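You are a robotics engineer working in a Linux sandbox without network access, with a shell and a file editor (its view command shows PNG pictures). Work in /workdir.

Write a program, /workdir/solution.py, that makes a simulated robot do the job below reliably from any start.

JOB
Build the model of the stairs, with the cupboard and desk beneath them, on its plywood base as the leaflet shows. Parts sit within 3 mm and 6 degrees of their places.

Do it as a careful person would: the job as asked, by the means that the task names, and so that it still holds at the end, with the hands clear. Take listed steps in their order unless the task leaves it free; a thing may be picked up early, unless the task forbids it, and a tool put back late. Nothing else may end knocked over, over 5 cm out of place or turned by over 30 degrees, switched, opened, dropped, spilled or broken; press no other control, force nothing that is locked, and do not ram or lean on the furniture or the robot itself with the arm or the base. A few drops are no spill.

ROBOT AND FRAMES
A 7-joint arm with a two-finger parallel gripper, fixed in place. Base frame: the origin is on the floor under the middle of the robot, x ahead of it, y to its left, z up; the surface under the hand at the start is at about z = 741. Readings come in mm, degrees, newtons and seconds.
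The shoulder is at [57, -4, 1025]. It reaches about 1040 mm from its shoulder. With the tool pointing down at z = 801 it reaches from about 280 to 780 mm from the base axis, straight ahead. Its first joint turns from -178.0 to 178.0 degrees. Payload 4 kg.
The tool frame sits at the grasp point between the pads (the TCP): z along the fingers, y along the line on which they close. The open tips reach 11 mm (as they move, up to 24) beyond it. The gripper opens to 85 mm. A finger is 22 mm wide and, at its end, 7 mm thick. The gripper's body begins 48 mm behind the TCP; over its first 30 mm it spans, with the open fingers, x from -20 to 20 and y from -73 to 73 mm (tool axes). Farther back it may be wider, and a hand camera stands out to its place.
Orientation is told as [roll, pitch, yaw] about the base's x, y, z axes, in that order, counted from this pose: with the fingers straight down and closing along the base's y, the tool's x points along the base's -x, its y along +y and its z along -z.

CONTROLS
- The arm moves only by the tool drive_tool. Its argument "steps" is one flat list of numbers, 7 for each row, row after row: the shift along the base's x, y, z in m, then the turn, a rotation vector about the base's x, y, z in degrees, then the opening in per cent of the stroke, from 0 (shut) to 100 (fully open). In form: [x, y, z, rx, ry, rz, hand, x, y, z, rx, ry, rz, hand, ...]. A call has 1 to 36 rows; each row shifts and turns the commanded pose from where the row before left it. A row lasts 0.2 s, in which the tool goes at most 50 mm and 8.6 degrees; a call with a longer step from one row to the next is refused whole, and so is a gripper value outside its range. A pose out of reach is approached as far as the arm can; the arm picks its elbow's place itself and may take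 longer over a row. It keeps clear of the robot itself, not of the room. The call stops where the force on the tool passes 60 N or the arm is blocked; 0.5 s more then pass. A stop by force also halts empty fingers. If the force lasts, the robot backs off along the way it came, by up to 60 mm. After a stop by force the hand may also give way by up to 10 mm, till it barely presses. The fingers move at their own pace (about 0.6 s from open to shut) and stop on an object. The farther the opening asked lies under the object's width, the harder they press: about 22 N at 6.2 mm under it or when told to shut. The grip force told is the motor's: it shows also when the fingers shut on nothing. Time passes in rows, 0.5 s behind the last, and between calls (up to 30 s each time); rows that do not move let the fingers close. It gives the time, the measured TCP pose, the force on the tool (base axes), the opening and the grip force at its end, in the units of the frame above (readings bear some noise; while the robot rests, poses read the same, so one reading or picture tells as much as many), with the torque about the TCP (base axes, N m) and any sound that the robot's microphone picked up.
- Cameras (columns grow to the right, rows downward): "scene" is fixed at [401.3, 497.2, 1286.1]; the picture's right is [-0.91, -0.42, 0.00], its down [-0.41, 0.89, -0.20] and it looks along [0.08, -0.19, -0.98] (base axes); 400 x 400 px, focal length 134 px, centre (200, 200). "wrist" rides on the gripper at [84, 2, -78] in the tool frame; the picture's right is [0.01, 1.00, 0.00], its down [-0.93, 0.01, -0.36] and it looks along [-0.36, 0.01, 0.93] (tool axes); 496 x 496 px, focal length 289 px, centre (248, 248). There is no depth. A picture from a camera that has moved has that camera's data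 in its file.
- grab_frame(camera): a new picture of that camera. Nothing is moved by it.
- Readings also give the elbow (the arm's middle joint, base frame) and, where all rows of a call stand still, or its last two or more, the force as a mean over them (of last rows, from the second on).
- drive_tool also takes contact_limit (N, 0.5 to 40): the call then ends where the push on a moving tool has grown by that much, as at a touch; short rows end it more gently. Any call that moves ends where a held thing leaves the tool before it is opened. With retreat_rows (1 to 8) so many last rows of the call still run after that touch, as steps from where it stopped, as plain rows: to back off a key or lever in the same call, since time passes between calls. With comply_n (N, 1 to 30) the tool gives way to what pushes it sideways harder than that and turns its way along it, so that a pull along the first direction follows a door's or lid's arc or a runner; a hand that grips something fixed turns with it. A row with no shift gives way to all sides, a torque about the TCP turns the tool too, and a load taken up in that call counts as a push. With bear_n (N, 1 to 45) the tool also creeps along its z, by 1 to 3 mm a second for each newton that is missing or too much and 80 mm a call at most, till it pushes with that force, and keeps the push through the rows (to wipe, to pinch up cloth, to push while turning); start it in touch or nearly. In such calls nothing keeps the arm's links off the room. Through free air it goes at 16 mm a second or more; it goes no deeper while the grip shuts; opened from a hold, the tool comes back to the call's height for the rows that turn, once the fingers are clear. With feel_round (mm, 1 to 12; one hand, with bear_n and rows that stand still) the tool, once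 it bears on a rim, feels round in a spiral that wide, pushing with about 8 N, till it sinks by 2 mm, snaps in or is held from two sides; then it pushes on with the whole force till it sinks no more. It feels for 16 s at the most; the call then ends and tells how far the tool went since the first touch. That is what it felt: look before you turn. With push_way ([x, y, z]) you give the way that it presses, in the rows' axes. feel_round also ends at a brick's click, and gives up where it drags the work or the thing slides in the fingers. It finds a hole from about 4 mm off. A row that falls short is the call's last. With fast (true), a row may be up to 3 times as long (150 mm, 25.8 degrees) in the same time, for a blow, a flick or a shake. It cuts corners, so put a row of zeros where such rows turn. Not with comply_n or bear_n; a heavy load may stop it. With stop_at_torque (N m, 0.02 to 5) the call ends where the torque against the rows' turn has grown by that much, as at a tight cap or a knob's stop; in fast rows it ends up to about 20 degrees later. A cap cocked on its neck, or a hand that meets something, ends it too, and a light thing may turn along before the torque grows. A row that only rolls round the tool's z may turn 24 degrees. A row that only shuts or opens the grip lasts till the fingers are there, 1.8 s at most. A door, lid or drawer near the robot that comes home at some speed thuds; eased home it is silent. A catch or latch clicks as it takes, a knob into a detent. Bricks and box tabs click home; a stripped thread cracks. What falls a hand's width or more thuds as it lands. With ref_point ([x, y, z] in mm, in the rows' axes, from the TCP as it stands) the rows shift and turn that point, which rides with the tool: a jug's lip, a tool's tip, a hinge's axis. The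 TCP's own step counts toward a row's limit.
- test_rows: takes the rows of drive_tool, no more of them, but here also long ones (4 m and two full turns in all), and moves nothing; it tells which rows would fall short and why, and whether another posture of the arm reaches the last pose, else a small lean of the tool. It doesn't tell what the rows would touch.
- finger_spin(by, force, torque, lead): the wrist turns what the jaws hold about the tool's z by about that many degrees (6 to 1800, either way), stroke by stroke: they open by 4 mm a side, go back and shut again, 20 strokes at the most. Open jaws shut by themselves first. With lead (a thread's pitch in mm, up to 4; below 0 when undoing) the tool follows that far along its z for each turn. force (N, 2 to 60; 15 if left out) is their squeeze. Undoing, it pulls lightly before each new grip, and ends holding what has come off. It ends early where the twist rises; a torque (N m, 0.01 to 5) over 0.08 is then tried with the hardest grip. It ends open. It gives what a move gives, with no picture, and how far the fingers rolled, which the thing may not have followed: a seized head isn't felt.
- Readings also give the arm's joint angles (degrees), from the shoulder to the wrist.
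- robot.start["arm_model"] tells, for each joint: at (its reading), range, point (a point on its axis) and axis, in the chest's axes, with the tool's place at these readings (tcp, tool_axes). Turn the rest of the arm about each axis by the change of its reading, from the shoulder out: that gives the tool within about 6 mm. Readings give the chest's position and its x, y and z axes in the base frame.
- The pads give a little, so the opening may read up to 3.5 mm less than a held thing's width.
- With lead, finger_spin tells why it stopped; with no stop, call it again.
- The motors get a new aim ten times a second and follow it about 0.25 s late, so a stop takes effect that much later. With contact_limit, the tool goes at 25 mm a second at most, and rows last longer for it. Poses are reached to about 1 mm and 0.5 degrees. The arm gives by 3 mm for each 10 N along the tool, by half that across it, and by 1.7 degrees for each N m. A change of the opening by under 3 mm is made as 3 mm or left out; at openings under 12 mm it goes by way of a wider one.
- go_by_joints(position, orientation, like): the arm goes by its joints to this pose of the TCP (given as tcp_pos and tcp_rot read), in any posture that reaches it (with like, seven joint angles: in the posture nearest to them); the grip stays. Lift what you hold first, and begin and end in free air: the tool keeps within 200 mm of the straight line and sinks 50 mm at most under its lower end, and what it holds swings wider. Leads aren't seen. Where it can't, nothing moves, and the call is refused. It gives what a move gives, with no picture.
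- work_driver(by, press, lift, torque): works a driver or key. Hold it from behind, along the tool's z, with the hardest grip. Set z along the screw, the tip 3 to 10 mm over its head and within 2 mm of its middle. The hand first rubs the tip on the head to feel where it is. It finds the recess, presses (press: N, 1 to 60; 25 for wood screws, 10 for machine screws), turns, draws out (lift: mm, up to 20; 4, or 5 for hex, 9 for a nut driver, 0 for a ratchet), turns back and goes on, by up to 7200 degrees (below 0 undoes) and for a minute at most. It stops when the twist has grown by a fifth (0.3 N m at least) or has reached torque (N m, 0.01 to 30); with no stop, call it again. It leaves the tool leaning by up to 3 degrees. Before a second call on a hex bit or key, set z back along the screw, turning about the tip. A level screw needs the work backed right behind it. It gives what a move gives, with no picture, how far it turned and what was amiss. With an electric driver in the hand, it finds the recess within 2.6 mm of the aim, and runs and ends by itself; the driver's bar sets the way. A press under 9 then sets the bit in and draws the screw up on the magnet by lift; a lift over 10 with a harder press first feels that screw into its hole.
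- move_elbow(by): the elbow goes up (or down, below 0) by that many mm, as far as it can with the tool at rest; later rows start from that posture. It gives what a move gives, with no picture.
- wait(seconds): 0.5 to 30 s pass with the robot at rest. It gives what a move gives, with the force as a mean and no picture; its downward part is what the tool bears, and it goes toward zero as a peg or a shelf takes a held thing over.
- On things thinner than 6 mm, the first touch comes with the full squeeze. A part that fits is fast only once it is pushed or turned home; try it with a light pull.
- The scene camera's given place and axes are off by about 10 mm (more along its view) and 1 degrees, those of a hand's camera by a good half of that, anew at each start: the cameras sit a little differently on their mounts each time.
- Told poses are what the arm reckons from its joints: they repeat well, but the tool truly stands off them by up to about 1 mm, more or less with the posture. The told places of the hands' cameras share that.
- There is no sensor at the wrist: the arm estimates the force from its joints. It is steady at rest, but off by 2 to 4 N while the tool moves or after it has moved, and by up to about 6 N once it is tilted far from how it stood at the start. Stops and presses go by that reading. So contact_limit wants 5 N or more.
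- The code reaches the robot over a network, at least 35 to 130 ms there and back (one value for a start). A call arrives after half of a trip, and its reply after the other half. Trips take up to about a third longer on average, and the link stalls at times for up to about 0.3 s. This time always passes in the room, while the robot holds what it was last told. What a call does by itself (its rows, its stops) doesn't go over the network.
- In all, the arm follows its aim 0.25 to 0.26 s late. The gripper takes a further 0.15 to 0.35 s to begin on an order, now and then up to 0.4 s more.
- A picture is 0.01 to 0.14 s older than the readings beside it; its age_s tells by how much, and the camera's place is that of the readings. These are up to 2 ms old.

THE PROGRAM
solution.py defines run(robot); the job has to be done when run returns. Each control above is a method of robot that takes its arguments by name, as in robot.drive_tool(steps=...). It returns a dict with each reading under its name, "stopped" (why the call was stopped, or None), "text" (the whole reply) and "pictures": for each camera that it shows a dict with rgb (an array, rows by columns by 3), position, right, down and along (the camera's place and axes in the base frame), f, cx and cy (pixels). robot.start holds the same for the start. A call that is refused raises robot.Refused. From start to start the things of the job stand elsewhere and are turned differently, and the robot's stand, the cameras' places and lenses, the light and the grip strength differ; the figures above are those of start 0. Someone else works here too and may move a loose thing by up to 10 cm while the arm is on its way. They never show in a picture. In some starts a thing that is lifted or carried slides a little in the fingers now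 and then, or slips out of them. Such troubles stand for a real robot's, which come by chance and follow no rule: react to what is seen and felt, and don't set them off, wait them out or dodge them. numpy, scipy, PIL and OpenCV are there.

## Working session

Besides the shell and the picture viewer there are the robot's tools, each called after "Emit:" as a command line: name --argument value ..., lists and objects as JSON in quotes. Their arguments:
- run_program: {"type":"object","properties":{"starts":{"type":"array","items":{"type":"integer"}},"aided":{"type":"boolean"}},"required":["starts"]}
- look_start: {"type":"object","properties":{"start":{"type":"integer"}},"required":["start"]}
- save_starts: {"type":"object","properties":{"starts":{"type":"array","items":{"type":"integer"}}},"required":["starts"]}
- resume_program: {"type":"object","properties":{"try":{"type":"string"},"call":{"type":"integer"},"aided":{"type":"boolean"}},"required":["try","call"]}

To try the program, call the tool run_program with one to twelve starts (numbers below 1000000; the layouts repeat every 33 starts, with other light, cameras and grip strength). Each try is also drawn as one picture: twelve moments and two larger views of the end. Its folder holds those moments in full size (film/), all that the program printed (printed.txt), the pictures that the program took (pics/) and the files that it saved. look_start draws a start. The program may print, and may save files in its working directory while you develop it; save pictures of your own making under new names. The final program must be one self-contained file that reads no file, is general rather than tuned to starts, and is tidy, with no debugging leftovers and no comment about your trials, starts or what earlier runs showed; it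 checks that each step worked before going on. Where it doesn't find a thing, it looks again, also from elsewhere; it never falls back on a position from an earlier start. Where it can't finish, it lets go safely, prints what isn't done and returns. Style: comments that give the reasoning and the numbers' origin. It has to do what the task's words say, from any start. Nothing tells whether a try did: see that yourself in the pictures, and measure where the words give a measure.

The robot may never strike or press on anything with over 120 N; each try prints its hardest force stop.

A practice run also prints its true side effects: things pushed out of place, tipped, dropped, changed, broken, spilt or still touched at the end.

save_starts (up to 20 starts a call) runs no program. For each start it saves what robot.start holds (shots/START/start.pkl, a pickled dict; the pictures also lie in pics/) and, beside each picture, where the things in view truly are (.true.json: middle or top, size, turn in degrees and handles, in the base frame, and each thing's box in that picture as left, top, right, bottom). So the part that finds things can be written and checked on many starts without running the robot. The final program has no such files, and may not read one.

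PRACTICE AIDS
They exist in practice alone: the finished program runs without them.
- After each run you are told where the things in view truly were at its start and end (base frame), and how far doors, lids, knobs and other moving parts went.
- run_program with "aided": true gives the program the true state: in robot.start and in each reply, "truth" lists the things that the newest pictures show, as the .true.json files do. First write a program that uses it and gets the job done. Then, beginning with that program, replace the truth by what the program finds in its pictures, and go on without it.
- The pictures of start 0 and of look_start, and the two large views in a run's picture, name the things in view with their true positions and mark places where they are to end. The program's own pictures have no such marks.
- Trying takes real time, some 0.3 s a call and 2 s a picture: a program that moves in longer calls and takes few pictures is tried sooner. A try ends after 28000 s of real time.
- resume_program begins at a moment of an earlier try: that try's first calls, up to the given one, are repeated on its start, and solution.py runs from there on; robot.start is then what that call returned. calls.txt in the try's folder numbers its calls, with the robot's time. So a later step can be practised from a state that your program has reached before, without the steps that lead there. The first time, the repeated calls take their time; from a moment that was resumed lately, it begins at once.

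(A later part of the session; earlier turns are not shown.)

```bash
cd /workdir; rm -rf runs/*/pics; ls runs | grep "^02[4-9]" | tr '\n' ' '; python3 tools/sm.py 024; echo; grep -n "checkpoint 7 " -A60 runs/024_start43/notes.txt | grep -v "stage" | cut -c1-250 | head -50
```

```text
024_start16 024_start17 024_start33 024_start34 024_start35 024_start36 024_start37 024_start38 024_start40 024_start41 024_start42 024_start43 024_start16 found 19 min 0.63 false 0.5 | 0:[not where it was] 0t1:R.. 5:~65. 18:R~143.. 19: end:1478 review sup 0.54 off 1.1 rot 0.6
024_start17 found 19 min 0.63 false 0.46 | 0:~24. 1:~30.f 2:R.. 3:[drop] 3t1:. 5:~65. 10:R.. 11:SR.. 18:R~158.. 19: end:1614 review sup 0.45 off 1.2 rot 0.8
024_start33 found 19 min 0.62 false 0.47 | 0:[not where it was] 0t1:. 3:[on the desk lid] 3t1:. 4:.f 18:R.. 19: end:1454 review sup 0.47 off 1.2 rot 0.7
024_start34 found 19 min 0.63 false 0.47 | 0:~28. 3:[drop] 3t1:. 4:.f 15:[it has to go] 15t1:. 18:R.~157. 19: end:1541 review sup 0.54 off 1.3 rot 1.0
024_start35 found 19 min 0.61 false 0.45 | !!REFUSED go_by_joints it found no way there; nothing moved 0:R.. 1:~34. 3:~45. 4:.f 6:.f 7:~71. 10:~88. 17:~130. 18:R.[not where it was] 18t2:R.[not where it was] 18t5:R.[not where it was] 18t8:. 19:?? end:1761 review sup 0.47 off 1.7 rot 1.7
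024_start36 found 19 min 0.56 false 0.44 | 0:.f 3:.2 4:.f 5:.f 6:.f 7:.2 11:.2 18:R.[not where it was] 18t2:R.[not where it was] 18t5:R.[not where it was] 18t8:R.[not where it was] 18t11:. 19:????? end:1943 review sup 0.46 off 1.4 rot 0.9
024_start37 found 19 min 0.44 false 0.45 | 3:~42. 5:[drop] 5t1:R.~71. 18:R~148.[than it seemed to] 18t2:. 19: end:1538 review sup 0.51 off 1.5 rot 1.6
024_start38 found 19 min 0.67 false 0.43 | 3:~41~43. 18:R.. 19: end:1373 review sup 0.52 off 1.2 rot 0.5
024_start40 found 19 min 0.48 false 0.51 | 0:~24. 1:~29~31.f 3:[than it seemed to] 3t1:. 11:[close on the tread] 11t1:SSS. 17:.2 18:R.. 19:?? end:1720 review sup 0.50 off 1.6 rot 0.8
024_start41 found 19 min 0.7 false 0.46 | 0:.f 1:.f 3:.2 18:R.. 19: end:1347 review sup 0.59 off 1.1 rot 0.9
024_start42 found 19 min 0.45 false 0.47 | 2:~36. 8:~72. 11:~90. 18:R.. 19: end:1444 review sup 0.57 off 1.5 rot 1.0
024_start43 found 19 min 0.66 false 0.45 | 8:[get to its place] 8t1:.?~85[it has to go] 5t2:[it has to go] 5t3:[it has to go] 5t4:[it has to go] 5t5:[it has to go] 5t6:[it has to go] 5t7:[it has to go] 5t8:[it has to go] 5t9:[it has to go] 5t10:[it has to go] 5t11:[it has to go] 5t12:[it has to go] 5t13:[it has to go] 5t14:[it has to go] 5t15:[it has to go] 5t16: end:853 review sup 0.25 off 3.1 rot 1.1

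149:== checkpoint 7 call 199 t 381.60 real 611
150-pick tread 5.21 3.00 1.20 1.01 59 59 (0.0 0.0 23.9 | 180.0 0.0 90.0)
151- remeasure 63 0.93 (365.6 -72.2 -8.2 | -0.1 0.0 73.2)
152- remeasure 64 0.96 (365.5 -71.7 -8.3 | 0.0 -0.1 73.2)
153- at (0.1 0.0 0.1 | -0.0 0.1 0.2) [-0.2  1.2  0.3]
154- shut 42.90 (0.1 0.2 -0.1 | -0.0 0.1 0.2) [-0.4  0.9  0.3] 23.60 37.31
155- held 65 0.95 100 (0.0 0.1 0.2 | -0.0 -0.1 -0.1) 42.90 TRUE [-0.3  0.4  0.6] foot 0.7 tilt 0
156- way [366 -72  19] [ 198 -115   99] [  76 -130   79] [ -85 -138   59] [-107  -28   79] [-63   0  76]
157- held 66 0.88 100 (-0.1 0.2 0.2 | -0.1 -0.2 -0.1) 42.90 TRUE [-0.1  0.4  0.7] foot 0.6 tilt 10
158- sight 66 0.79 436 (0.2 0.0 0.0 | -0.0 -0.0 -0.0)
159- hover (-0.6 0.0 9.2 | 0.0 0.0 0.2) [-0.3  0.2  1.1]
160- held 67 0.89 101 (-0.1 0.2 0.3 | -0.1 -0.2 -0.1) 42.90 TRUE [-0.5  0.1  1. ] foot 0.9 tilt 10
161- sight 67 0.74 437 (0.3 0.2 0.0 | -0.0 -0.0 -0.0)
162- hover (0.2 0.5 9.1 | -0.0 0.0 0.2) [-0.6  0.8  1. ]
163- down (0.3 0.1 -2.4 | -0.0 0.0 -0.3) [-0.8 -0.3  2. ] True
164- sight 68 0.78 514 (0.1 0.0 -0.2 | -0.0 -0.0 -0.0)
165-INSPECT tread 0.91 (-0.0 0.1 -0.3 | -0.2 0.1 -0.7) TRUE [-0.1  0.1  0.5] foot 0.5 tilt 0
166-== checkpoint 8 call 220 t 425.40 real 673
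167-pick tread 2.97 0.68 1.12 1.17 53 49 (0.0 -17.0 17.7 | 180.0 0.0 90.0)
168- remeasure 69 0.91 (351.5 1.6 -8.2 | -0.0 -0.1 89.2)
169- remeasure 70 0.89 (351.6 2.2 -8.3 | 0.0 -0.2 89.2)
170- at (0.1 -0.3 -0.1 | 0.1 0.3 0.0) [-0.4  1.2  1.3]
171- shut 42.90 (0.2 -0.3 -0.2 | 0.1 0.3 0.0) [-0.7  1.4  1.2] 23.50 37.31
172- held 71 0.85 103 (0.3 0.1 0.2 | 0.0 -0.4 0.3) 42.90 TRUE [ 0.4 -0.2  0.9] foot 1.0 tilt 0
173- way [351   2  18] [240 -65  78] [ 131 -135   78] [  58 -137   78] [ -56 -106   98] [-59 -37  98] [-22   0  97]
174- way [-32   0  99] [-22   0  97]
175- way [-25   3 105] [-22   0  97]
176-TROUBLE the arm does not get to its place
177-== checkpoint 8t1 call 234 t 457.80 real 712
178- way [-28   2 102] [-67 -35 102] [ -22 -138   82] [ 127 -134   82] [314 -32  82] [352   2  25]
179- way [371  -2   9] [352   2  25]
180- held 72 0.85 103 (0.5 0.0 0.2 | 0.0 -0.5 -0.1) 42.90 TRUE [-0.1  0.5  1.5] foot 1.7 tilt 0
181- down (-0.5 0.7 0.1 | 0.1 0.1 -0.3) [-1.5  0.8  2.2] True
183- hunt [73, 74, 75] 0.81 (352.0 2.5 9.8 | 0.2 -0.3 -90.6)
185- hunt [76, 77, 78] 0.85 (352.0 2.5 16.0 | -179.9 0.1 89.4)
186-REVIEW cupboard 0.62 345 (-0.1 0.1 -0.1 | -1.0 0.1 -0.1) 79
187-REVIEW desk leg 0.60 81 (-0.3 0.1 -0.0 | -0.1 -0.2 0.6) 79
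188-REVIEW desk well 0.57 43 (-0.2 -0.2 0.4 | 0.2 -0.2 -1.1) 79
189-REVIEW desk lid 0.57 287 (-1.2 0.4 0.3 | 0.2 -0.2 -1.1) 79
190-REVIEW wall string 0.64 649 (0.2 -0.2 -0.0 | -0.2 0.1 0.0) 79
191-REVIEW open string 0.25 1089 (0.0 -3.1 0.3 | -1.0 0.4 -0.4) 79
192- doubt 0.80 (0.3 0.9 0.8 | 7.4 0.1 -0.0)
193-REVIEW tread 0.71 328 (0.5 0.0 1.0 | -0.6 0.5 0.4) 79
194-REVIEW tread 0.73 354 (0.5 0.4 0.7 | -0.6 -0.1 0.5) 79
195-pick open string 1.63 0.00 0.88 0.76 28 28 (24.0 0.0 105.9 | 180.0 0.0 180.0)
196- remeasure 83 0.83 (0.3 -39.7 -7.2 | 7.4 0.1 -0.0)
197- remeasure 84 0.90 (0.6 -39.6 -7.3 | 7.3 0.0 -0.1)
198- at (-0.5 -0.0 -0.9 | -0.0 -0.0 0.2) [-1.3  0.6  1.8]
199- shut 12.00 (-0.6 0.4 -1.0 | 0.1 -0.0 0.2) [0.7 1.3 1.4] 32.70 6.31
200- held 85 0.68 104 (1.1 0.0 1.3 | -0.2 -3.2 0.1) 12.00 TRUE [-0.3  0.5  1.1] foot 0.8 tilt 9
```

```bash
cd /workdir; for s in 35 36 37; do grep "checkpoint 18 " -A100 runs/024_start$s/notes.txt | grep "stopover\|^pick\|held\| down\|hunt\|remeasure\|TROUBLE\|\[[0-9]*\] \|better\|doubt" | cut -c1-170 | head -$((s==37?10:24)); echo; done
```

```text
stopover 7.52 (301.0 -10.0 -1.2 | -37.8 27.2 -19.5)
pick handrail 7.52 0.00 0.95 6.57 26 16 (0.0 -17.9 0.0 | 90.0 33.0 180.0)
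 remeasure 133 0.68 (0.6 -167.9 -0.1 | -90.5 -0.2 -33.0)
 remeasure 134 0.64 (0.7 -167.5 -0.2 | -90.7 -0.5 -32.9)
 held 135 0.79 42 (-0.2 -0.3 0.2 | 0.0 0.1 0.1) 10.00 
 held 136 0.73 42 (0.2 -0.2 -0.2 | -0.0 0.3 0.1) 10.00 
 down (0.1 0.7 -0.2 | -0.1 -0.0 -0.1) [ 1.2 -1.   4.7] True
pick handrail 2.19 0.00 1.46 0.73 28 28 (0.0 0.0 13.9 | 180.0 0.0 180.0)
  [478] go_by_joints heard: thud, thud [34, 11, -1, 84, 0, 83, 0]
 remeasure 137 0.03 (299.9 -20.7 -3.0 | 0.0 33.1 -1.4)
TROUBLE the handrail is not where it was
 hunt [138, 139, 140] 0.65 (386.8 152.7 10.1 | 88.4 -0.7 -66.4)
 hunt [141, 142, 143] 0.62 (387.0 153.3 10.4 | 90.0 -1.8 -66.4)
stopover 10.98 (301.0 -10.0 -1.2 | 142.2 -27.2 4.5)
pick handrail 10.98 0.75 1.33 8.90 26 16 (5.4 19.9 3.5 | -99.5 31.8 162.3)
 remeasure 144 0.62 (387.1 153.1 -7.7 | 89.6 -1.3 -66.4)
 remeasure 145 0.72 (387.3 153.0 -7.9 | 89.4 -1.1 -66.4)
 held 146 0.74 87 (-0.2 0.1 0.5 | -0.0 -0.5 -0.1) 10.00 
 held 147 0.74 83 (-0.2 -0.2 0.3 | 0.0 -0.6 0.1) 10.00 
 down (-0.2 1.1 0.2 | -0.1 -0.1 -0.1) [ 1.3 -1.5  2.5] True
pick handrail 2.66 0.00 1.69 0.98 28 28 (0.0 0.0 13.9 | 180.0 0.0 180.0)
  [516] go_by_joints  [31, 12, -4, 83, 0, 84, -1]
 remeasure 148 0.28 (296.4 -16.8 -3.5 | 0.0 33.2 166.4)
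TROUBLE the handrail is not where it was

stopover 7.65 (301.0 -10.0 -1.2 | -37.8 27.2 -19.5)
pick handrail 7.65 0.00 1.30 6.35 26 16 (0.0 -17.9 0.0 | 90.0 33.0 180.0)
 remeasure 140 0.64 (5.0 -154.0 -0.7 | -90.8 -0.3 -33.6)
 remeasure 141 0.75 (4.9 -153.8 -0.5 | -91.2 -0.6 -33.6)
 held 142 0.68 69 (-0.0 0.1 0.1 | -0.0 -0.3 0.1) 10.00 TRUE [ 0.6 -0.1  1.4] foot -0.2 tilt 91
 held 143 0.63 69 (-0.1 0.3 -0.1 | 0.1 -0.0 0.2) 10.00 TRUE [-0.5 -0.7  0.4] foot -90.3 tilt 45
 down (-0.2 1.0 -0.6 | -0.3 0.2 0.0) [-0.1 -2.3  1.1] True
pick handrail 2.21 0.00 1.48 0.73 28 28 (0.0 0.0 13.9 | 180.0 0.0 180.0)
  [493] go_by_joints  [16, 12, -2, 83, 0, 84, 0]
 remeasure 144 0.14 (298.0 -20.5 -3.5 | 0.1 33.7 -0.3)
TROUBLE the handrail is not where it was
 hunt [145, 146, 147] 0.57 (301.2 -21.0 15.6 | -87.4 1.5 141.5)
 hunt [148, 149, 150] 0.58 (301.0 -21.0 15.6 | -87.6 1.3 141.5)
stopover 7.66 (301.0 -10.0 -1.2 | -37.8 27.2 -19.5)
pick handrail 7.66 0.00 0.77 6.89 26 16 (0.0 -17.9 0.0 | -90.0 -33.0 0.0)
 remeasure 151 0.62 (301.5 -21.2 -2.5 | -92.4 -1.4 -38.4)
 remeasure 152 0.72 (301.7 -21.0 -2.3 | -92.2 -1.1 -38.5)
 held 153 0.56 68 (-0.0 0.2 -0.5 | 0.2 0.9 0.1) 10.00 TRUE [ 0.3 -0.4  0.4] foot -0.7 tilt 91
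 held 154 0.55 69 (0.0 0.2 0.1 | 0.1 0.5 0.2) 10.00 TRUE [-1.  -0.2 -0.5] foot -92.0 tilt 45
 down (-0.0 -1.0 0.1 | -0.1 -0.1 0.2) [-1.3 -3.3  1.1] True
pick handrail 2.71 0.00 1.73 0.98 28 28 (0.0 0.0 13.9 | 180.0 0.0 180.0)
  [529] go_by_joints  [17, 12, 0, 83, 0, 84, 0]
 remeasure 155 0.15 (301.7 -20.6 -2.9 | 0.1 32.9 0.6)
TROUBLE the handrail is not where it was

stopover 7.33 (301.0 -10.0 -1.2 | -37.8 27.2 -19.5)
pick handrail 7.33 0.00 1.43 5.90 26 16 (0.0 -17.9 0.0 | 90.0 33.0 180.0)
 remeasure 146 0.63 (-17.8 -185.1 -3.2 | -94.4 0.6 -49.2)
 remeasure 147 0.69 (-17.7 -184.5 -3.3 | -93.9 1.1 -49.3)
 held 148 0.78 53 (-0.5 -0.2 12.5 | -0.0 0.5 -0.3) 9.50 
 held 149 0.74 54 (0.0 0.0 -0.0 | -0.0 0.1 0.0) 9.50 
 down (-0.2 0.5 0.9 | -0.0 -0.2 0.0) [-5.7  1.4 -0.2] True
pick handrail 2.23 0.00 1.49 0.74 28 28 (0.0 0.0 13.9 | 180.0 0.0 180.0)
  [514] go_by_joints  [-26, 12, 0, 83, 0, 84, 0]
 remeasure 150 0.34 (302.2 -18.4 -3.1 | -0.1 33.3 1.6)
```

```bash
cd /workdir; ls; ls runs tools src; wc -l src/*.py; cat build.sh
```

```text
build.sh
core.py
data
pics
runs
shots
solution.py
src
start0
tools
v
runs:
003_start0
004_start1
005_start1
006_start0
006_start15
007_start2
008_start2
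009_start2
010_start0
010_start1
010_start12
010_start6
011_start1
011_start12
011_start3
011_start4
011_start5
011_start6
012_start3
012_start4
012_start7
012_start9
013_start10
013_start7
013_start8
013_start9
014_start8
015_start0
015_start10
015_start11
015_start13
015_start14
015_start15
015_start2
015_start8
016_start14
017_start10
017_start16
017_start17
017_start18
017_start19
017_start2
018_start18
019_start19
020_start0
021_start16
021_start17
021_start18
021_start19
021_start33
021_start35
021_start38
021_start39
024_start16
024_start17
024_start33
024_start34
024_start35
024_start36
024_start37
024_start38
024_start40
024_start41
024_start42
024_start43

src:
05_dev.py
10_geometry.py
20_models.py
25_plan.py
30_vision.py
40_search.py
50_arm.py
60_bench.py
70_finder.py
80_hands.py
85_nudge.py
90_builder.py

tools:
ba.py
col.py
dev.py
devlog.py
dr.py
dr2.py
dr3.py
e1.py
e2.py
e3.py
e4.py
e5.py
e6.py
e7.py
e8.py
ed.py
geo.py
hb.py
land.py
m1.py
m2.py
m3.py
m4.py
m5.py
m6.py
m7.py
mont.py
mosaic.py
mv.py
pfit.py
racks.py
res.py
s2.py
see.py
show.py
sm.py
st.py
st2.py
t1.py
t10.py
t11.py
t12.py
t13.py
t14.py
t15.py
t16.py
t17.py
t18.py
t19.py
t2.py
t20.py
t21.py
t22.py
t23.py
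t24.py
t25.py
t26.py
t27.py
t3.py
t4.py
t5.py
t6.py
t7.py
t8.py
t9.py
top.py
why.py
xlib.py
    18 src/05_dev.py
   262 src/10_geometry.py
   129 src/20_models.py
   154 src/25_plan.py
   208 src/30_vision.py
   204 src/40_search.py
   160 src/50_arm.py
   261 src/60_bench.py
   259 src/70_finder.py
   309 src/80_hands.py
   156 src/85_nudge.py
   238 src/90_builder.py
  2358 total
#!/bin/sh
# build.sh [dev file]: core.py = the program; solution.py = program (+ dev file)
cd /workdir; cat src/*.py > core.py
if [ -n "$1" ]; then cat core.py tools/devlog.py "$@" > solution.py; else cp core.py solution.py; fi
```

```bash
cd /workdir; cat src/50_arm.py src/60_bench.py
```

```text
# ----------------------------------------------------------------------------
# The arm. Its lengths and joint ranges are those of robot.start["arm_model"].
# ----------------------------------------------------------------------------

SHOULDER = np.array([60.0, 0.0, 1025.0])
UPPER_ARM, FOREARM, HAND = 421.0, 314.4, 309.5
LONGEST, SHORTEST = 716.0, 275.0       # shoulder to wrist, with the elbow well off both its stops
STROKE = 85.0
FINGERS_DOWN = turn(180 * EX)


def hand_axes(heading, lean=0.0):
    """Fingers down and the camera's side towards `heading`; then leant over to that side."""
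    return turn(heading * EZ) @ turn(lean * EY) @ FINGERS_DOWN


def wrist_of(T):
    return apply(T, -HAND * EZ) - SHOULDER


def posture(T):
    """The joint angles, and the elbow's place, that give a pose with the elbow straight up."""
    wrist = wrist_of(T)
    d = np.clip(norm(wrist), UPPER_ARM - FOREARM + 1, UPPER_ARM + FOREARM - 1)
    at_shoulder, at_wrist = (np.degrees(np.arccos((a * a + d * d - b * b) / (2 * a * d)))
                             for a, b in ((UPPER_ARM, FOREARM), (FOREARM, UPPER_ARM)))
    j1, j2, j4 = bearing(wrist), angle_between(wrist, EZ) - at_shoulder, at_shoulder + at_wrist
    upper = turn(j1 * EZ) @ turn(j2 * EY)
    M = inv(upper @ turn(j4 * EY)) @ T
    joints = [j1, j2, 0.0, j4, -bearing(M[:2, 2]), angle_between(M[:3, 2], EZ), bearing(M[2, :2])]
    return joints, SHOULDER + UPPER_ARM * upper[:3, 2]


def slack(T):
    """How far a pose lies inside the arm's reach, in mm or degrees; below 0 it is outside."""
    wrist = wrist_of(T)
    reach = min(LONGEST - norm(wrist), norm(wrist) - SHORTEST, norm(wrist[:2]) - 170)
    if reach < 0:
        return reach
    j5, j6, j7 = posture(T)[0][4:]
    return min(reach, 150 - abs(j5), 113 - j6, j6 - 15, 172 - abs(j7))


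def within_reach(T):
    """The pose, drawn in or pushed out at its height till the wrist can be there."""
    wrist = wrist_of(T)
    near, far = (np.sqrt(max(d ** 2 - wrist[2] ** 2, 170 ** 2)) for d in (SHORTEST, LONGEST))
    return shift(*(unit(wrist[:2]) * np.clip(norm(wrist[:2]), near, far) - wrist[:2])) @ T


def blend(A, B, share):
    return pose(A[:3, 3] + share * (B - A)[:3, 3], (turn(share * turn_between(A, B)) @ A)[:3, :3])


def straight(A, B, step):
    """Poses from A to B that are `step` mm apart; a degree counts as 5 mm."""
    n = int(max(norm((B - A)[:3, 3]), 5 * norm(turn_between(A, B))) / step) + 1
    return [blend(A, B, (k + 1) / n) for k in range(n)]


def swing(A, B, step):
    """Like straight, but round the shoulder, and never turning the hand through its last joint's stop."""
    def split(T):
        out = T[:3, 3] - SHOULDER
        radial = turn(-bearing(out) * EZ) @ T
        tilt = turn_onto(-EZ, radial[:3, 2])
        j7 = posture(T)[0][6]
        return np.r_[norm(out[:2]), out[2], bearing(out), j7 + wrap(bearing((turn(-tilt) @ radial)[:2, 0]) - j7), tilt]

    def join(q):
        return pose(SHOULDER) @ turn(q[2] * EZ) @ shift(q[0], 0, q[1]) @ turn(q[4:]) @ hand_axes(q[3])
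    a, b = split(A), split(B)
    d = b - a
    length = max(norm([d[0], d[1], np.radians(d[2]) * max(a[0], b[0])]), 5 * (abs(d[2] + d[3]) + norm(d[4:])))
    n = int(length / step) + 1
    return [within_reach(join(a + d * (k + 1) / n)) for k in range(n)]


class Arm:
    """The robot's controls. Rows are steps from the commanded pose, which is tracked here as `aim`."""

    def __init__(self, robot):
        self.robot, self.mount, self.strength = robot, np.eye(4), None
        self.note(robot.start)
        self.aim, self.grip = self.tool, min(self.opening, STROKE)
        self.camera = inv(self.tool) @ View(self.picture("wrist")).told

    def note(self, reply):
        turned = Rotation.from_euler("xyz", reply["tcp_rot"], degrees=True).as_matrix()
        self.tool = pose(reply["tcp_pos"], turned @ np.diag([-1.0, 1.0, -1.0]))
        self.opening, self.force = reply["opening"], np.array(reply["force"])
        self.finger_force = reply["finger_force"]
        self.joints, self.elbow, self.stopped = reply["joint angles"], np.array(reply["elbow"]), reply["stopped"]

    def picture(self, camera):
        return self.robot.grab_frame(camera=camera)["pictures"][camera]

    def view(self):
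        view = View(self.picture("wrist"), self.mount, opening=self.opening)
        self.tool = view.tool = view.told @ inv(self.camera)    # the camera's axes are told with more digits
        return view

    def drive(self, path, **options):
        """Go through the poses, a row each where the limits allow. False if the arm was stopped on the way."""
        rows = []
        for goal in path:
            for T in straight(self.aim, goal, 42):
                rows.append([*(T - self.aim)[:3, 3] / 1000, *turn_between(self.aim, T), 100 * self.grip / STROKE])
                self.aim = T
        for first in range(0, len(rows), 36):
            self.note(self.robot.drive_tool(steps=np.ravel(rows[first:first + 36]).tolist(), **options))
            if self.stopped:
                self.aim = self.tool
                return False
        return True

    def glide(self, path, **options):
        """Drive through free air and come to rest.

        There the tool lands within some tenths of a millimetre of its aim, which keeps the tracking true.
        """
        arrived = self.drive(path + path[-1:], **options)
        lost = norm((self.tool - self.aim)[:3, 3]) > 2.5 or norm(turn_between(self.aim, self.tool)) > 1.2
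        self.aim = blend(self.aim, self.tool, 1.0 if lost else 0.3)
        return arrived and not lost

    def unfold(self):
        """Go high over the bench and into the posture that the reach tests reckon with.

        The arm may start in another, and its wrist may turn over when the hand has been in line with the forearm.
        """
        self.glide(swing(self.aim, shift(z=max(SHOULDER[2] + 70 - self.aim[2, 3], 0)) @ self.aim, 40))
        azimuth = bearing(self.tool[:3, 3] - SHOULDER)
        for height, radius, aside in itertools.product((70, 150), (400, 480), (0, -30, 30, -60, 60)):
            T = pose(SHOULDER) @ turn((azimuth + aside) * EZ) @ shift(radius, 0, height) @ hand_axes(0)
            with contextlib.suppress(self.robot.Refused):
                self.note(self.robot.go_by_joints(position=T[:3, 3].tolist(), like=list(map(float, posture(T)[0])),
                                                  orientation=[0.0, 0.0, float(wrap(azimuth + aside + 180))]))
                self.aim = self.tool
                return

        self.grip = float(np.clip(opening, 0, STROKE))
        self.drive([self.aim] * 3)

    def try_strength(self):
        """The motor's full force shows when the fingers shut on nothing."""
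        self.set_grip(0)
        self.drive([self.aim])
        self.strength = self.finger_force

    def pinch(self, width):
        """Close on a part with about 28 N: from a harder grip it would shoot away if it slipped.

        The force grows from nothing at 2 mm under the width to the full strength at 6.2 mm.
        """
        self.set_grip(width - 2 - 4.2 * min(28 / self.strength, 1.5))
        self.drive([self.aim])


# ----------------------------------------------------------------------------
# Moving among the things on the bench.
# ----------------------------------------------------------------------------

class Trouble(Exception):
    """A step did not work as planned."""


class Replan(Trouble):
    """A part lies otherwise than was thought, and its pose has been put right."""


class Stuck(Trouble):
    """There is no plan for a step."""


class Room:
    """Clearance tests against (shape, pose) obstacles and the bench top, whose pose is `top`."""

    ENOUGH = 20.0

    def __init__(self, obstacles, top):
        self.obstacles, self.level = obstacles, inv(top)[2]
        corners = [apply(T, shape.corners) for shape, T in obstacles]
        self.low = np.array([c.min(0) for c in corners]) - self.ENOUGH
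        self.high = np.array([c.max(0) for c in corners]) + self.ENOUGH

    def height(self, points):
        return (points @ self.level[:3]).min() + self.level[3]

    def gap(self, points):
        least = self.ENOUGH
        for k in np.flatnonzero(((self.low < points.max(0)) & (self.high > points.min(0))).all(1)):
            shape, T = self.obstacles[k]
            local = apply(inv(T), points)
            local = local[((local > shape.low - least) & (local < shape.high + least)).all(1)]
            if len(local):
                least = min(least, shape.distance(local).min())
        return least

    def arm_gap(self, T):
        """For the hand's body and the forearm. Their sizes are less sure, so 4 mm are taken off."""
        joints, elbow = posture(T)
        axis = along_line(wrist_of(T) + SHOULDER, elbow, 25)
        points = np.vstack([apply(T, HAND_BODY), apply(T @ turn(joints[6] * EZ), WRIST_LINK)]
                           + [axis + 52 * side for side in (EX, -EX, EY, -EY, EZ, -EZ)])
        return min(self.gap(points), self.height(points)) - 4

    def hand_gap(self, T, cloud):
        """For the whole arm, with `cloud` for the fingers and what they hold."""
        points = apply(T, cloud)
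        return min(self.gap(points), self.height(points), self.arm_gap(T))


class Mover:
    """Knows where things are and takes the hand from place to place without touching them."""

    def __init__(self, robot, parts):
        self.arm, self.parts = Arm(robot), parts
        self.base = self.leaflet = None
        self.held = self.in_hand = None      # the part between the fingers and its pose in the tool frame
        self.handled = None                  # the part that the hand last went for
        self.tries = collections.Counter()   # how often each grip has been tried on the part in work
        self.unknown = []                    # space that has not been looked at yet

    @property
    def top(self):
        return self.base @ shift(z=-BASE_THICK)

    def off_mat(self, T):
        """How far a place lies outside the part of the mat where things are safe to leave."""
        place = apply(inv(self.top), T[:3, 3])[:2]
        return norm(place - place.clip((MAT_X[0] + 40, MAT_Y[0] + 30), (MAT_X[1] - 40, MAT_Y[1] - 100)))

    def things(self, but=()):
        """The base, the leaflet and the parts at rest, as (shape, pose)."""
        found = [(BASE, self.base), (LEAFLET, self.leaflet)]
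        found += [(p.shape, p.pose) for p in self.parts if p is not self.held and p not in but]
        return [(shape, T) for shape, T in found if T is not None]

    def blockers(self, but=()):
        """All that may hide something from the hand's camera just now."""
        held = [] if self.held is None or self.held in but else [(self.held.shape, self.arm.tool @ self.in_hand)]
        return self.things(but) + held + [(rack, self.base) for rack in RACKS]

    def room(self, but=()):
        fixed = [(shape, self.base) for shape in RACKS + SURROUNDINGS + self.unknown]
        return Room(self.things(but) + fixed, self.top)

    def load(self):
        fingers = finger_cloud(round(self.arm.opening))
        return fingers if self.held is None else np.vstack([fingers, apply(self.in_hand, self.held.shape.cloud)])

    def route(self, goal, detours=False):
        """Up, across and down, as low as leaves 12 mm all round. None if there is no such way."""
        room, cloud, start = self.room(), self.load(), self.arm.aim
        least, heights = min(slack(start), slack(goal), 0) - 3, self.top[2, 3] + np.arange(0, 480, 15)

        def free(A, B, margin):
            return all(slack(T) > least and room.hand_gap(T, cloud) > margin for T in swing(A, B, 14))

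        def lifted(T, height):
            return within_reach(shift(z=max(height - T[2, 3], 0)) @ T)

        def leaves(T, U):
            return free(T, U, min(room.hand_gap(T, cloud) - 1.5, 5))
        for height in heights[heights > min(start[2, 3], goal[2, 3]) - 15]:
            A, B = lifted(start, height), lifted(goal, height)
            if free(A, B, 12):
                if leaves(start, A) and leaves(goal, B):
                    return [start, A, B, goal]
                break

        # Far out, the hand cannot rise much before it has come in. Grow ways from both ends till they meet.
        ways, line, random = ([[start]], [[goal]]), [start] + swing(start, goal, 40), np.random.default_rng(0)
        for _ in range(500 if detours else 0):
            near = line[int(np.clip(random.uniform(-0.6, 1.6), 0, 1) * (len(line) - 1))]
            C = within_reach(shift(*random.normal(0, 60, 2), abs(random.normal(0, 130))) @ near)
            if free(C, C, 12):
                for tree in ways:
                    nearest = sorted(tree, key=lambda way: norm((way[-1] - C)[:3, 3]) + 60 * len(way))[:4]
                    tree += itertools.islice((way + [C] for way in nearest if leaves(way[-1], C)), 1)
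                if all(tree[-1][-1] is C for tree in ways):
                    return ways[0][-1] + ways[1][-1][-2::-1]
        return None

    def fall_risk(self, T):
        """How much harm it would do if the held part fell from the hand at pose T; 1 is a fall of no height."""
        shape, local = self.held.shape, inv(self.top) @ T @ self.in_hand
        place, fall = apply(local, shape.centre), apply(local, shape.corners)[:, 2].min()
        scatter = fall / 2 + (10 if shape.flat_sided else 60)
        to_model = norm(np.maximum(abs(place[:2]) - BASE.high[:2], 0))
        to_back = norm(np.maximum([abs(place[0]) - BASE.high[0], STRING_Y - place[1]], 0))      # behind the wall string
        to_reach = 740 - norm((apply(self.top, place) - SHOULDER)[:2])
        distances = np.array([to_model, to_back, to_reach, place[1] - MAT_Y[0]])
        return 1 + fall / 30 + ramp(distances - scatter, np.array([30, 30, 50, 60]), -40) @ (6, 12, 10, 40)

    def low_route(self, start, goal):
        """The way on a grid along which a fall of the held part would do least harm (A* search), or None."""
        room, cloud = self.room(), self.load()
        line, way = [start] + swing(start, goal, 10), (goal - start)[:3, 3] * (1, 1, 0)
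        n, least = int(norm(way) / 40) + 1, min(slack(start), slack(goal), 0) - 3
        grid = np.array([way / n, 35 * unit(np.cross(EZ, way)), 20 * EZ])
        steps = [(i, j, 0) for i in (-1, 0, 1) for j in (-1, 0, 1) if i or j] + [(0, 0, 1), (0, 0, -1)]

        @functools.cache
        def at(cell):
            T = pose(start[:3, 3] + cell @ grid, line[round(np.clip(cell[0] / n, 0, 1) * (len(line) - 1))][:3, :3])
            return T, self.fall_risk(T)

        margins = [(T[:3, 3], min(room.hand_gap(T, cloud) - 1.5, 8)) for T in (start, goal)]

        def free(A, B):
            # Straight over both ends, the way may be as narrow as they are.
            return all(slack(T) > least and room.hand_gap(T, cloud) > min(
                12, *(margin + norm((T[:3, 3] - end)[:2]) / 8 for end, margin in margins)) for T in swing(A, B, 14)[::-1])

        def harm(path):
            return sum(norm((B - A)[:3, 3]) * np.mean([self.fall_risk(T) for T in [A] + swing(A, B, 30)])
                       for A, B in zip(path, path[1:]))

        def straightened(path):
            k = next(k for k in range(len(path) - 1, 0, -1) if k == 1 or
                     harm([path[0], path[k]]) < 1.05 * harm(path[:k + 1]) and free(path[0], path[k]))
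            return [path[0]] + (straightened(path[k:]) if k < len(path) - 1 else path[k:])
        queue, done = [(0.0, 0.0, [(0, 0, 0)])], set()
        while queue:
            _, cost, cells = heapq.heappop(queue)
            cell, (T, risk) = cells[-1], at(cells[-1])
            if cell in done or len(cells) > 1 and not free(at(cells[-2])[0], T):
                continue
            if cell[:2] == (n, 0) and abs(T[2, 3] - goal[2, 3] - 10) <= 10 and free(T, goal):
                return straightened([at(c)[0] for c in cells] + [goal])
            done.add(cell)
            for step in steps:
                i, j, k = near = tuple(np.add(cell, step))
                if -3 < i < n + 3 and abs(j) < 8 and k < 16 and near not in done:
                    total = cost + norm(step @ grid) * (risk + at(near)[1]) / 2
                    heapq.heappush(queue, (total + 6 * norm((at(near)[0] - goal)[:3, 3]), total, cells + [near]))
        return None

    def rise(self):
        """Take the empty hand up over the height of any loose part: straight up, unless something overhangs it."""
        arm, room, cloud = self.arm, self.room([self.handled]), self.load()
        lift = max(self.top[2, 3] + 210 - arm.aim[2, 3], 0)
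        ways = [swing(arm.aim, pose(lift * way) @ arm.aim, 25) for way in (EZ, -arm.aim[:3, 2], *circle(0, 0, 1, 0.6, 8))]
        arm.glide(max(ways, key=lambda way: min(2, *(room.hand_gap(T, cloud) for T in way))))

    def travel(self, goal, corners=None):
        if self.room().hand_gap(goal, self.load()) < 0:
            raise Trouble("there is no room for the hand where it has to go")
        for _ in range(3):
            corners = corners or self.held and self.low_route(self.arm.aim, goal) or self.route(goal, detours=True)
            if self.held: note(" way", *[np.round(apply(inv(self.base) @ T @ self.in_hand, self.held.shape.centre)).astype(int) for T in corners or []])
            if corners is None:
                raise Trouble("there is no free way for the arm")
            path = []
            for A, B in zip(corners, corners[1:]):
                if not np.allclose(A, B):
                    leg = swing(A, B, 40 if self.held is None else 30)
                    path += leg + leg[-1:]        # a still row, or the lagging arm would cut the corner
            arrived = self.arm.glide(path or [goal])
            self.check_hold()
            if "force" in str(self.arm.stopped):
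                raise Trouble("the hand met something on its way")
            self.raise_elbow()
            if arrived:
                return
            if self.held is None:
                self.rise()
                self.arm.unfold()
            corners = None
        raise Trouble("the arm does not get to its place")

    def check_hold(self):
        arm, part = self.arm, self.held
        if part is not None and (arm.opening < arm.grip + 1.5 or "left the tool" in str(arm.stopped)):
            part.pose, self.held = arm.tool @ self.in_hand, None
            raise Trouble(f"the {part.kind.name} slipped out of the fingers")

    def raise_elbow(self):
        """The elbow swings aside near a joint's stop and stays there; the reach tests want it up."""
        arm = self.arm
        sunk = posture(arm.tool)[1][2] - arm.elbow[2]
        if sunk > 25 and slack(arm.tool) > 20:
            with contextlib.suppress(arm.robot.Refused):
                arm.note(arm.robot.move_elbow(by=float(sunk)))

    def look_at(self, point, distance, heading, slant=21.0, target=None):
        """A picture of a point, from as near to the wanted viewpoint as reach and room allow.

        The camera stands on the `heading` side and looks down `slant` off the vertical (21 with the fingers
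        straight down). Viewpoints from which the `target` part is hidden are passed over.
        """
        if self.arm.joints[5] < 0 or abs(self.arm.joints[4]) > 110:      # the wrist has turned over, or is about to
            self.rise()
            self.arm.unfold()
        room, cloud, camera = self.room(), finger_cloud(STROKE), self.arm.camera @ self.arm.mount
        blockers = self.things([target])
        sights = np.array([point]) if target is None else apply(target.pose, target.shape.skin[::5])
        choices = itertools.product(range(-180, 180, 20), (0, -10, -21, -35, -50, 12), (0, 30, 70, 120, 190))
        cost = {c: abs(c[0]) / 40 + abs(c[1]) / 12 + c[2] / 40 for c in choices}
        best = (np.inf, None)
        for choice in sorted(cost, key=cost.get):
            if cost[choice] >= best[0]:
                break
            T = hand_axes(heading + choice[0], slant + choice[1] - 21)
            T = pose(point - apply(T @ camera, (distance + choice[2]) * EZ)) @ T
            if slack(T) > 2 and abs(posture(T)[0][4]) < 100 and room.hand_gap(T, cloud) > 13:
                hidden = np.mean(~in_sight(sights, (T @ camera)[:3, 3], blockers))
                if cost[choice] + 8 * hidden < best[0]:
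                    corners = self.route(T)
                    best = (cost[choice] + 8 * hidden, corners) if corners else best
        if best[1] is None:
            raise Trouble("the camera cannot be brought there")
        self.travel(best[1][-1], best[1])
        if self.arm.grip < STROKE:        # open fingers hide least
            self.arm.set_grip(STROKE)
        return self.arm.view()
```

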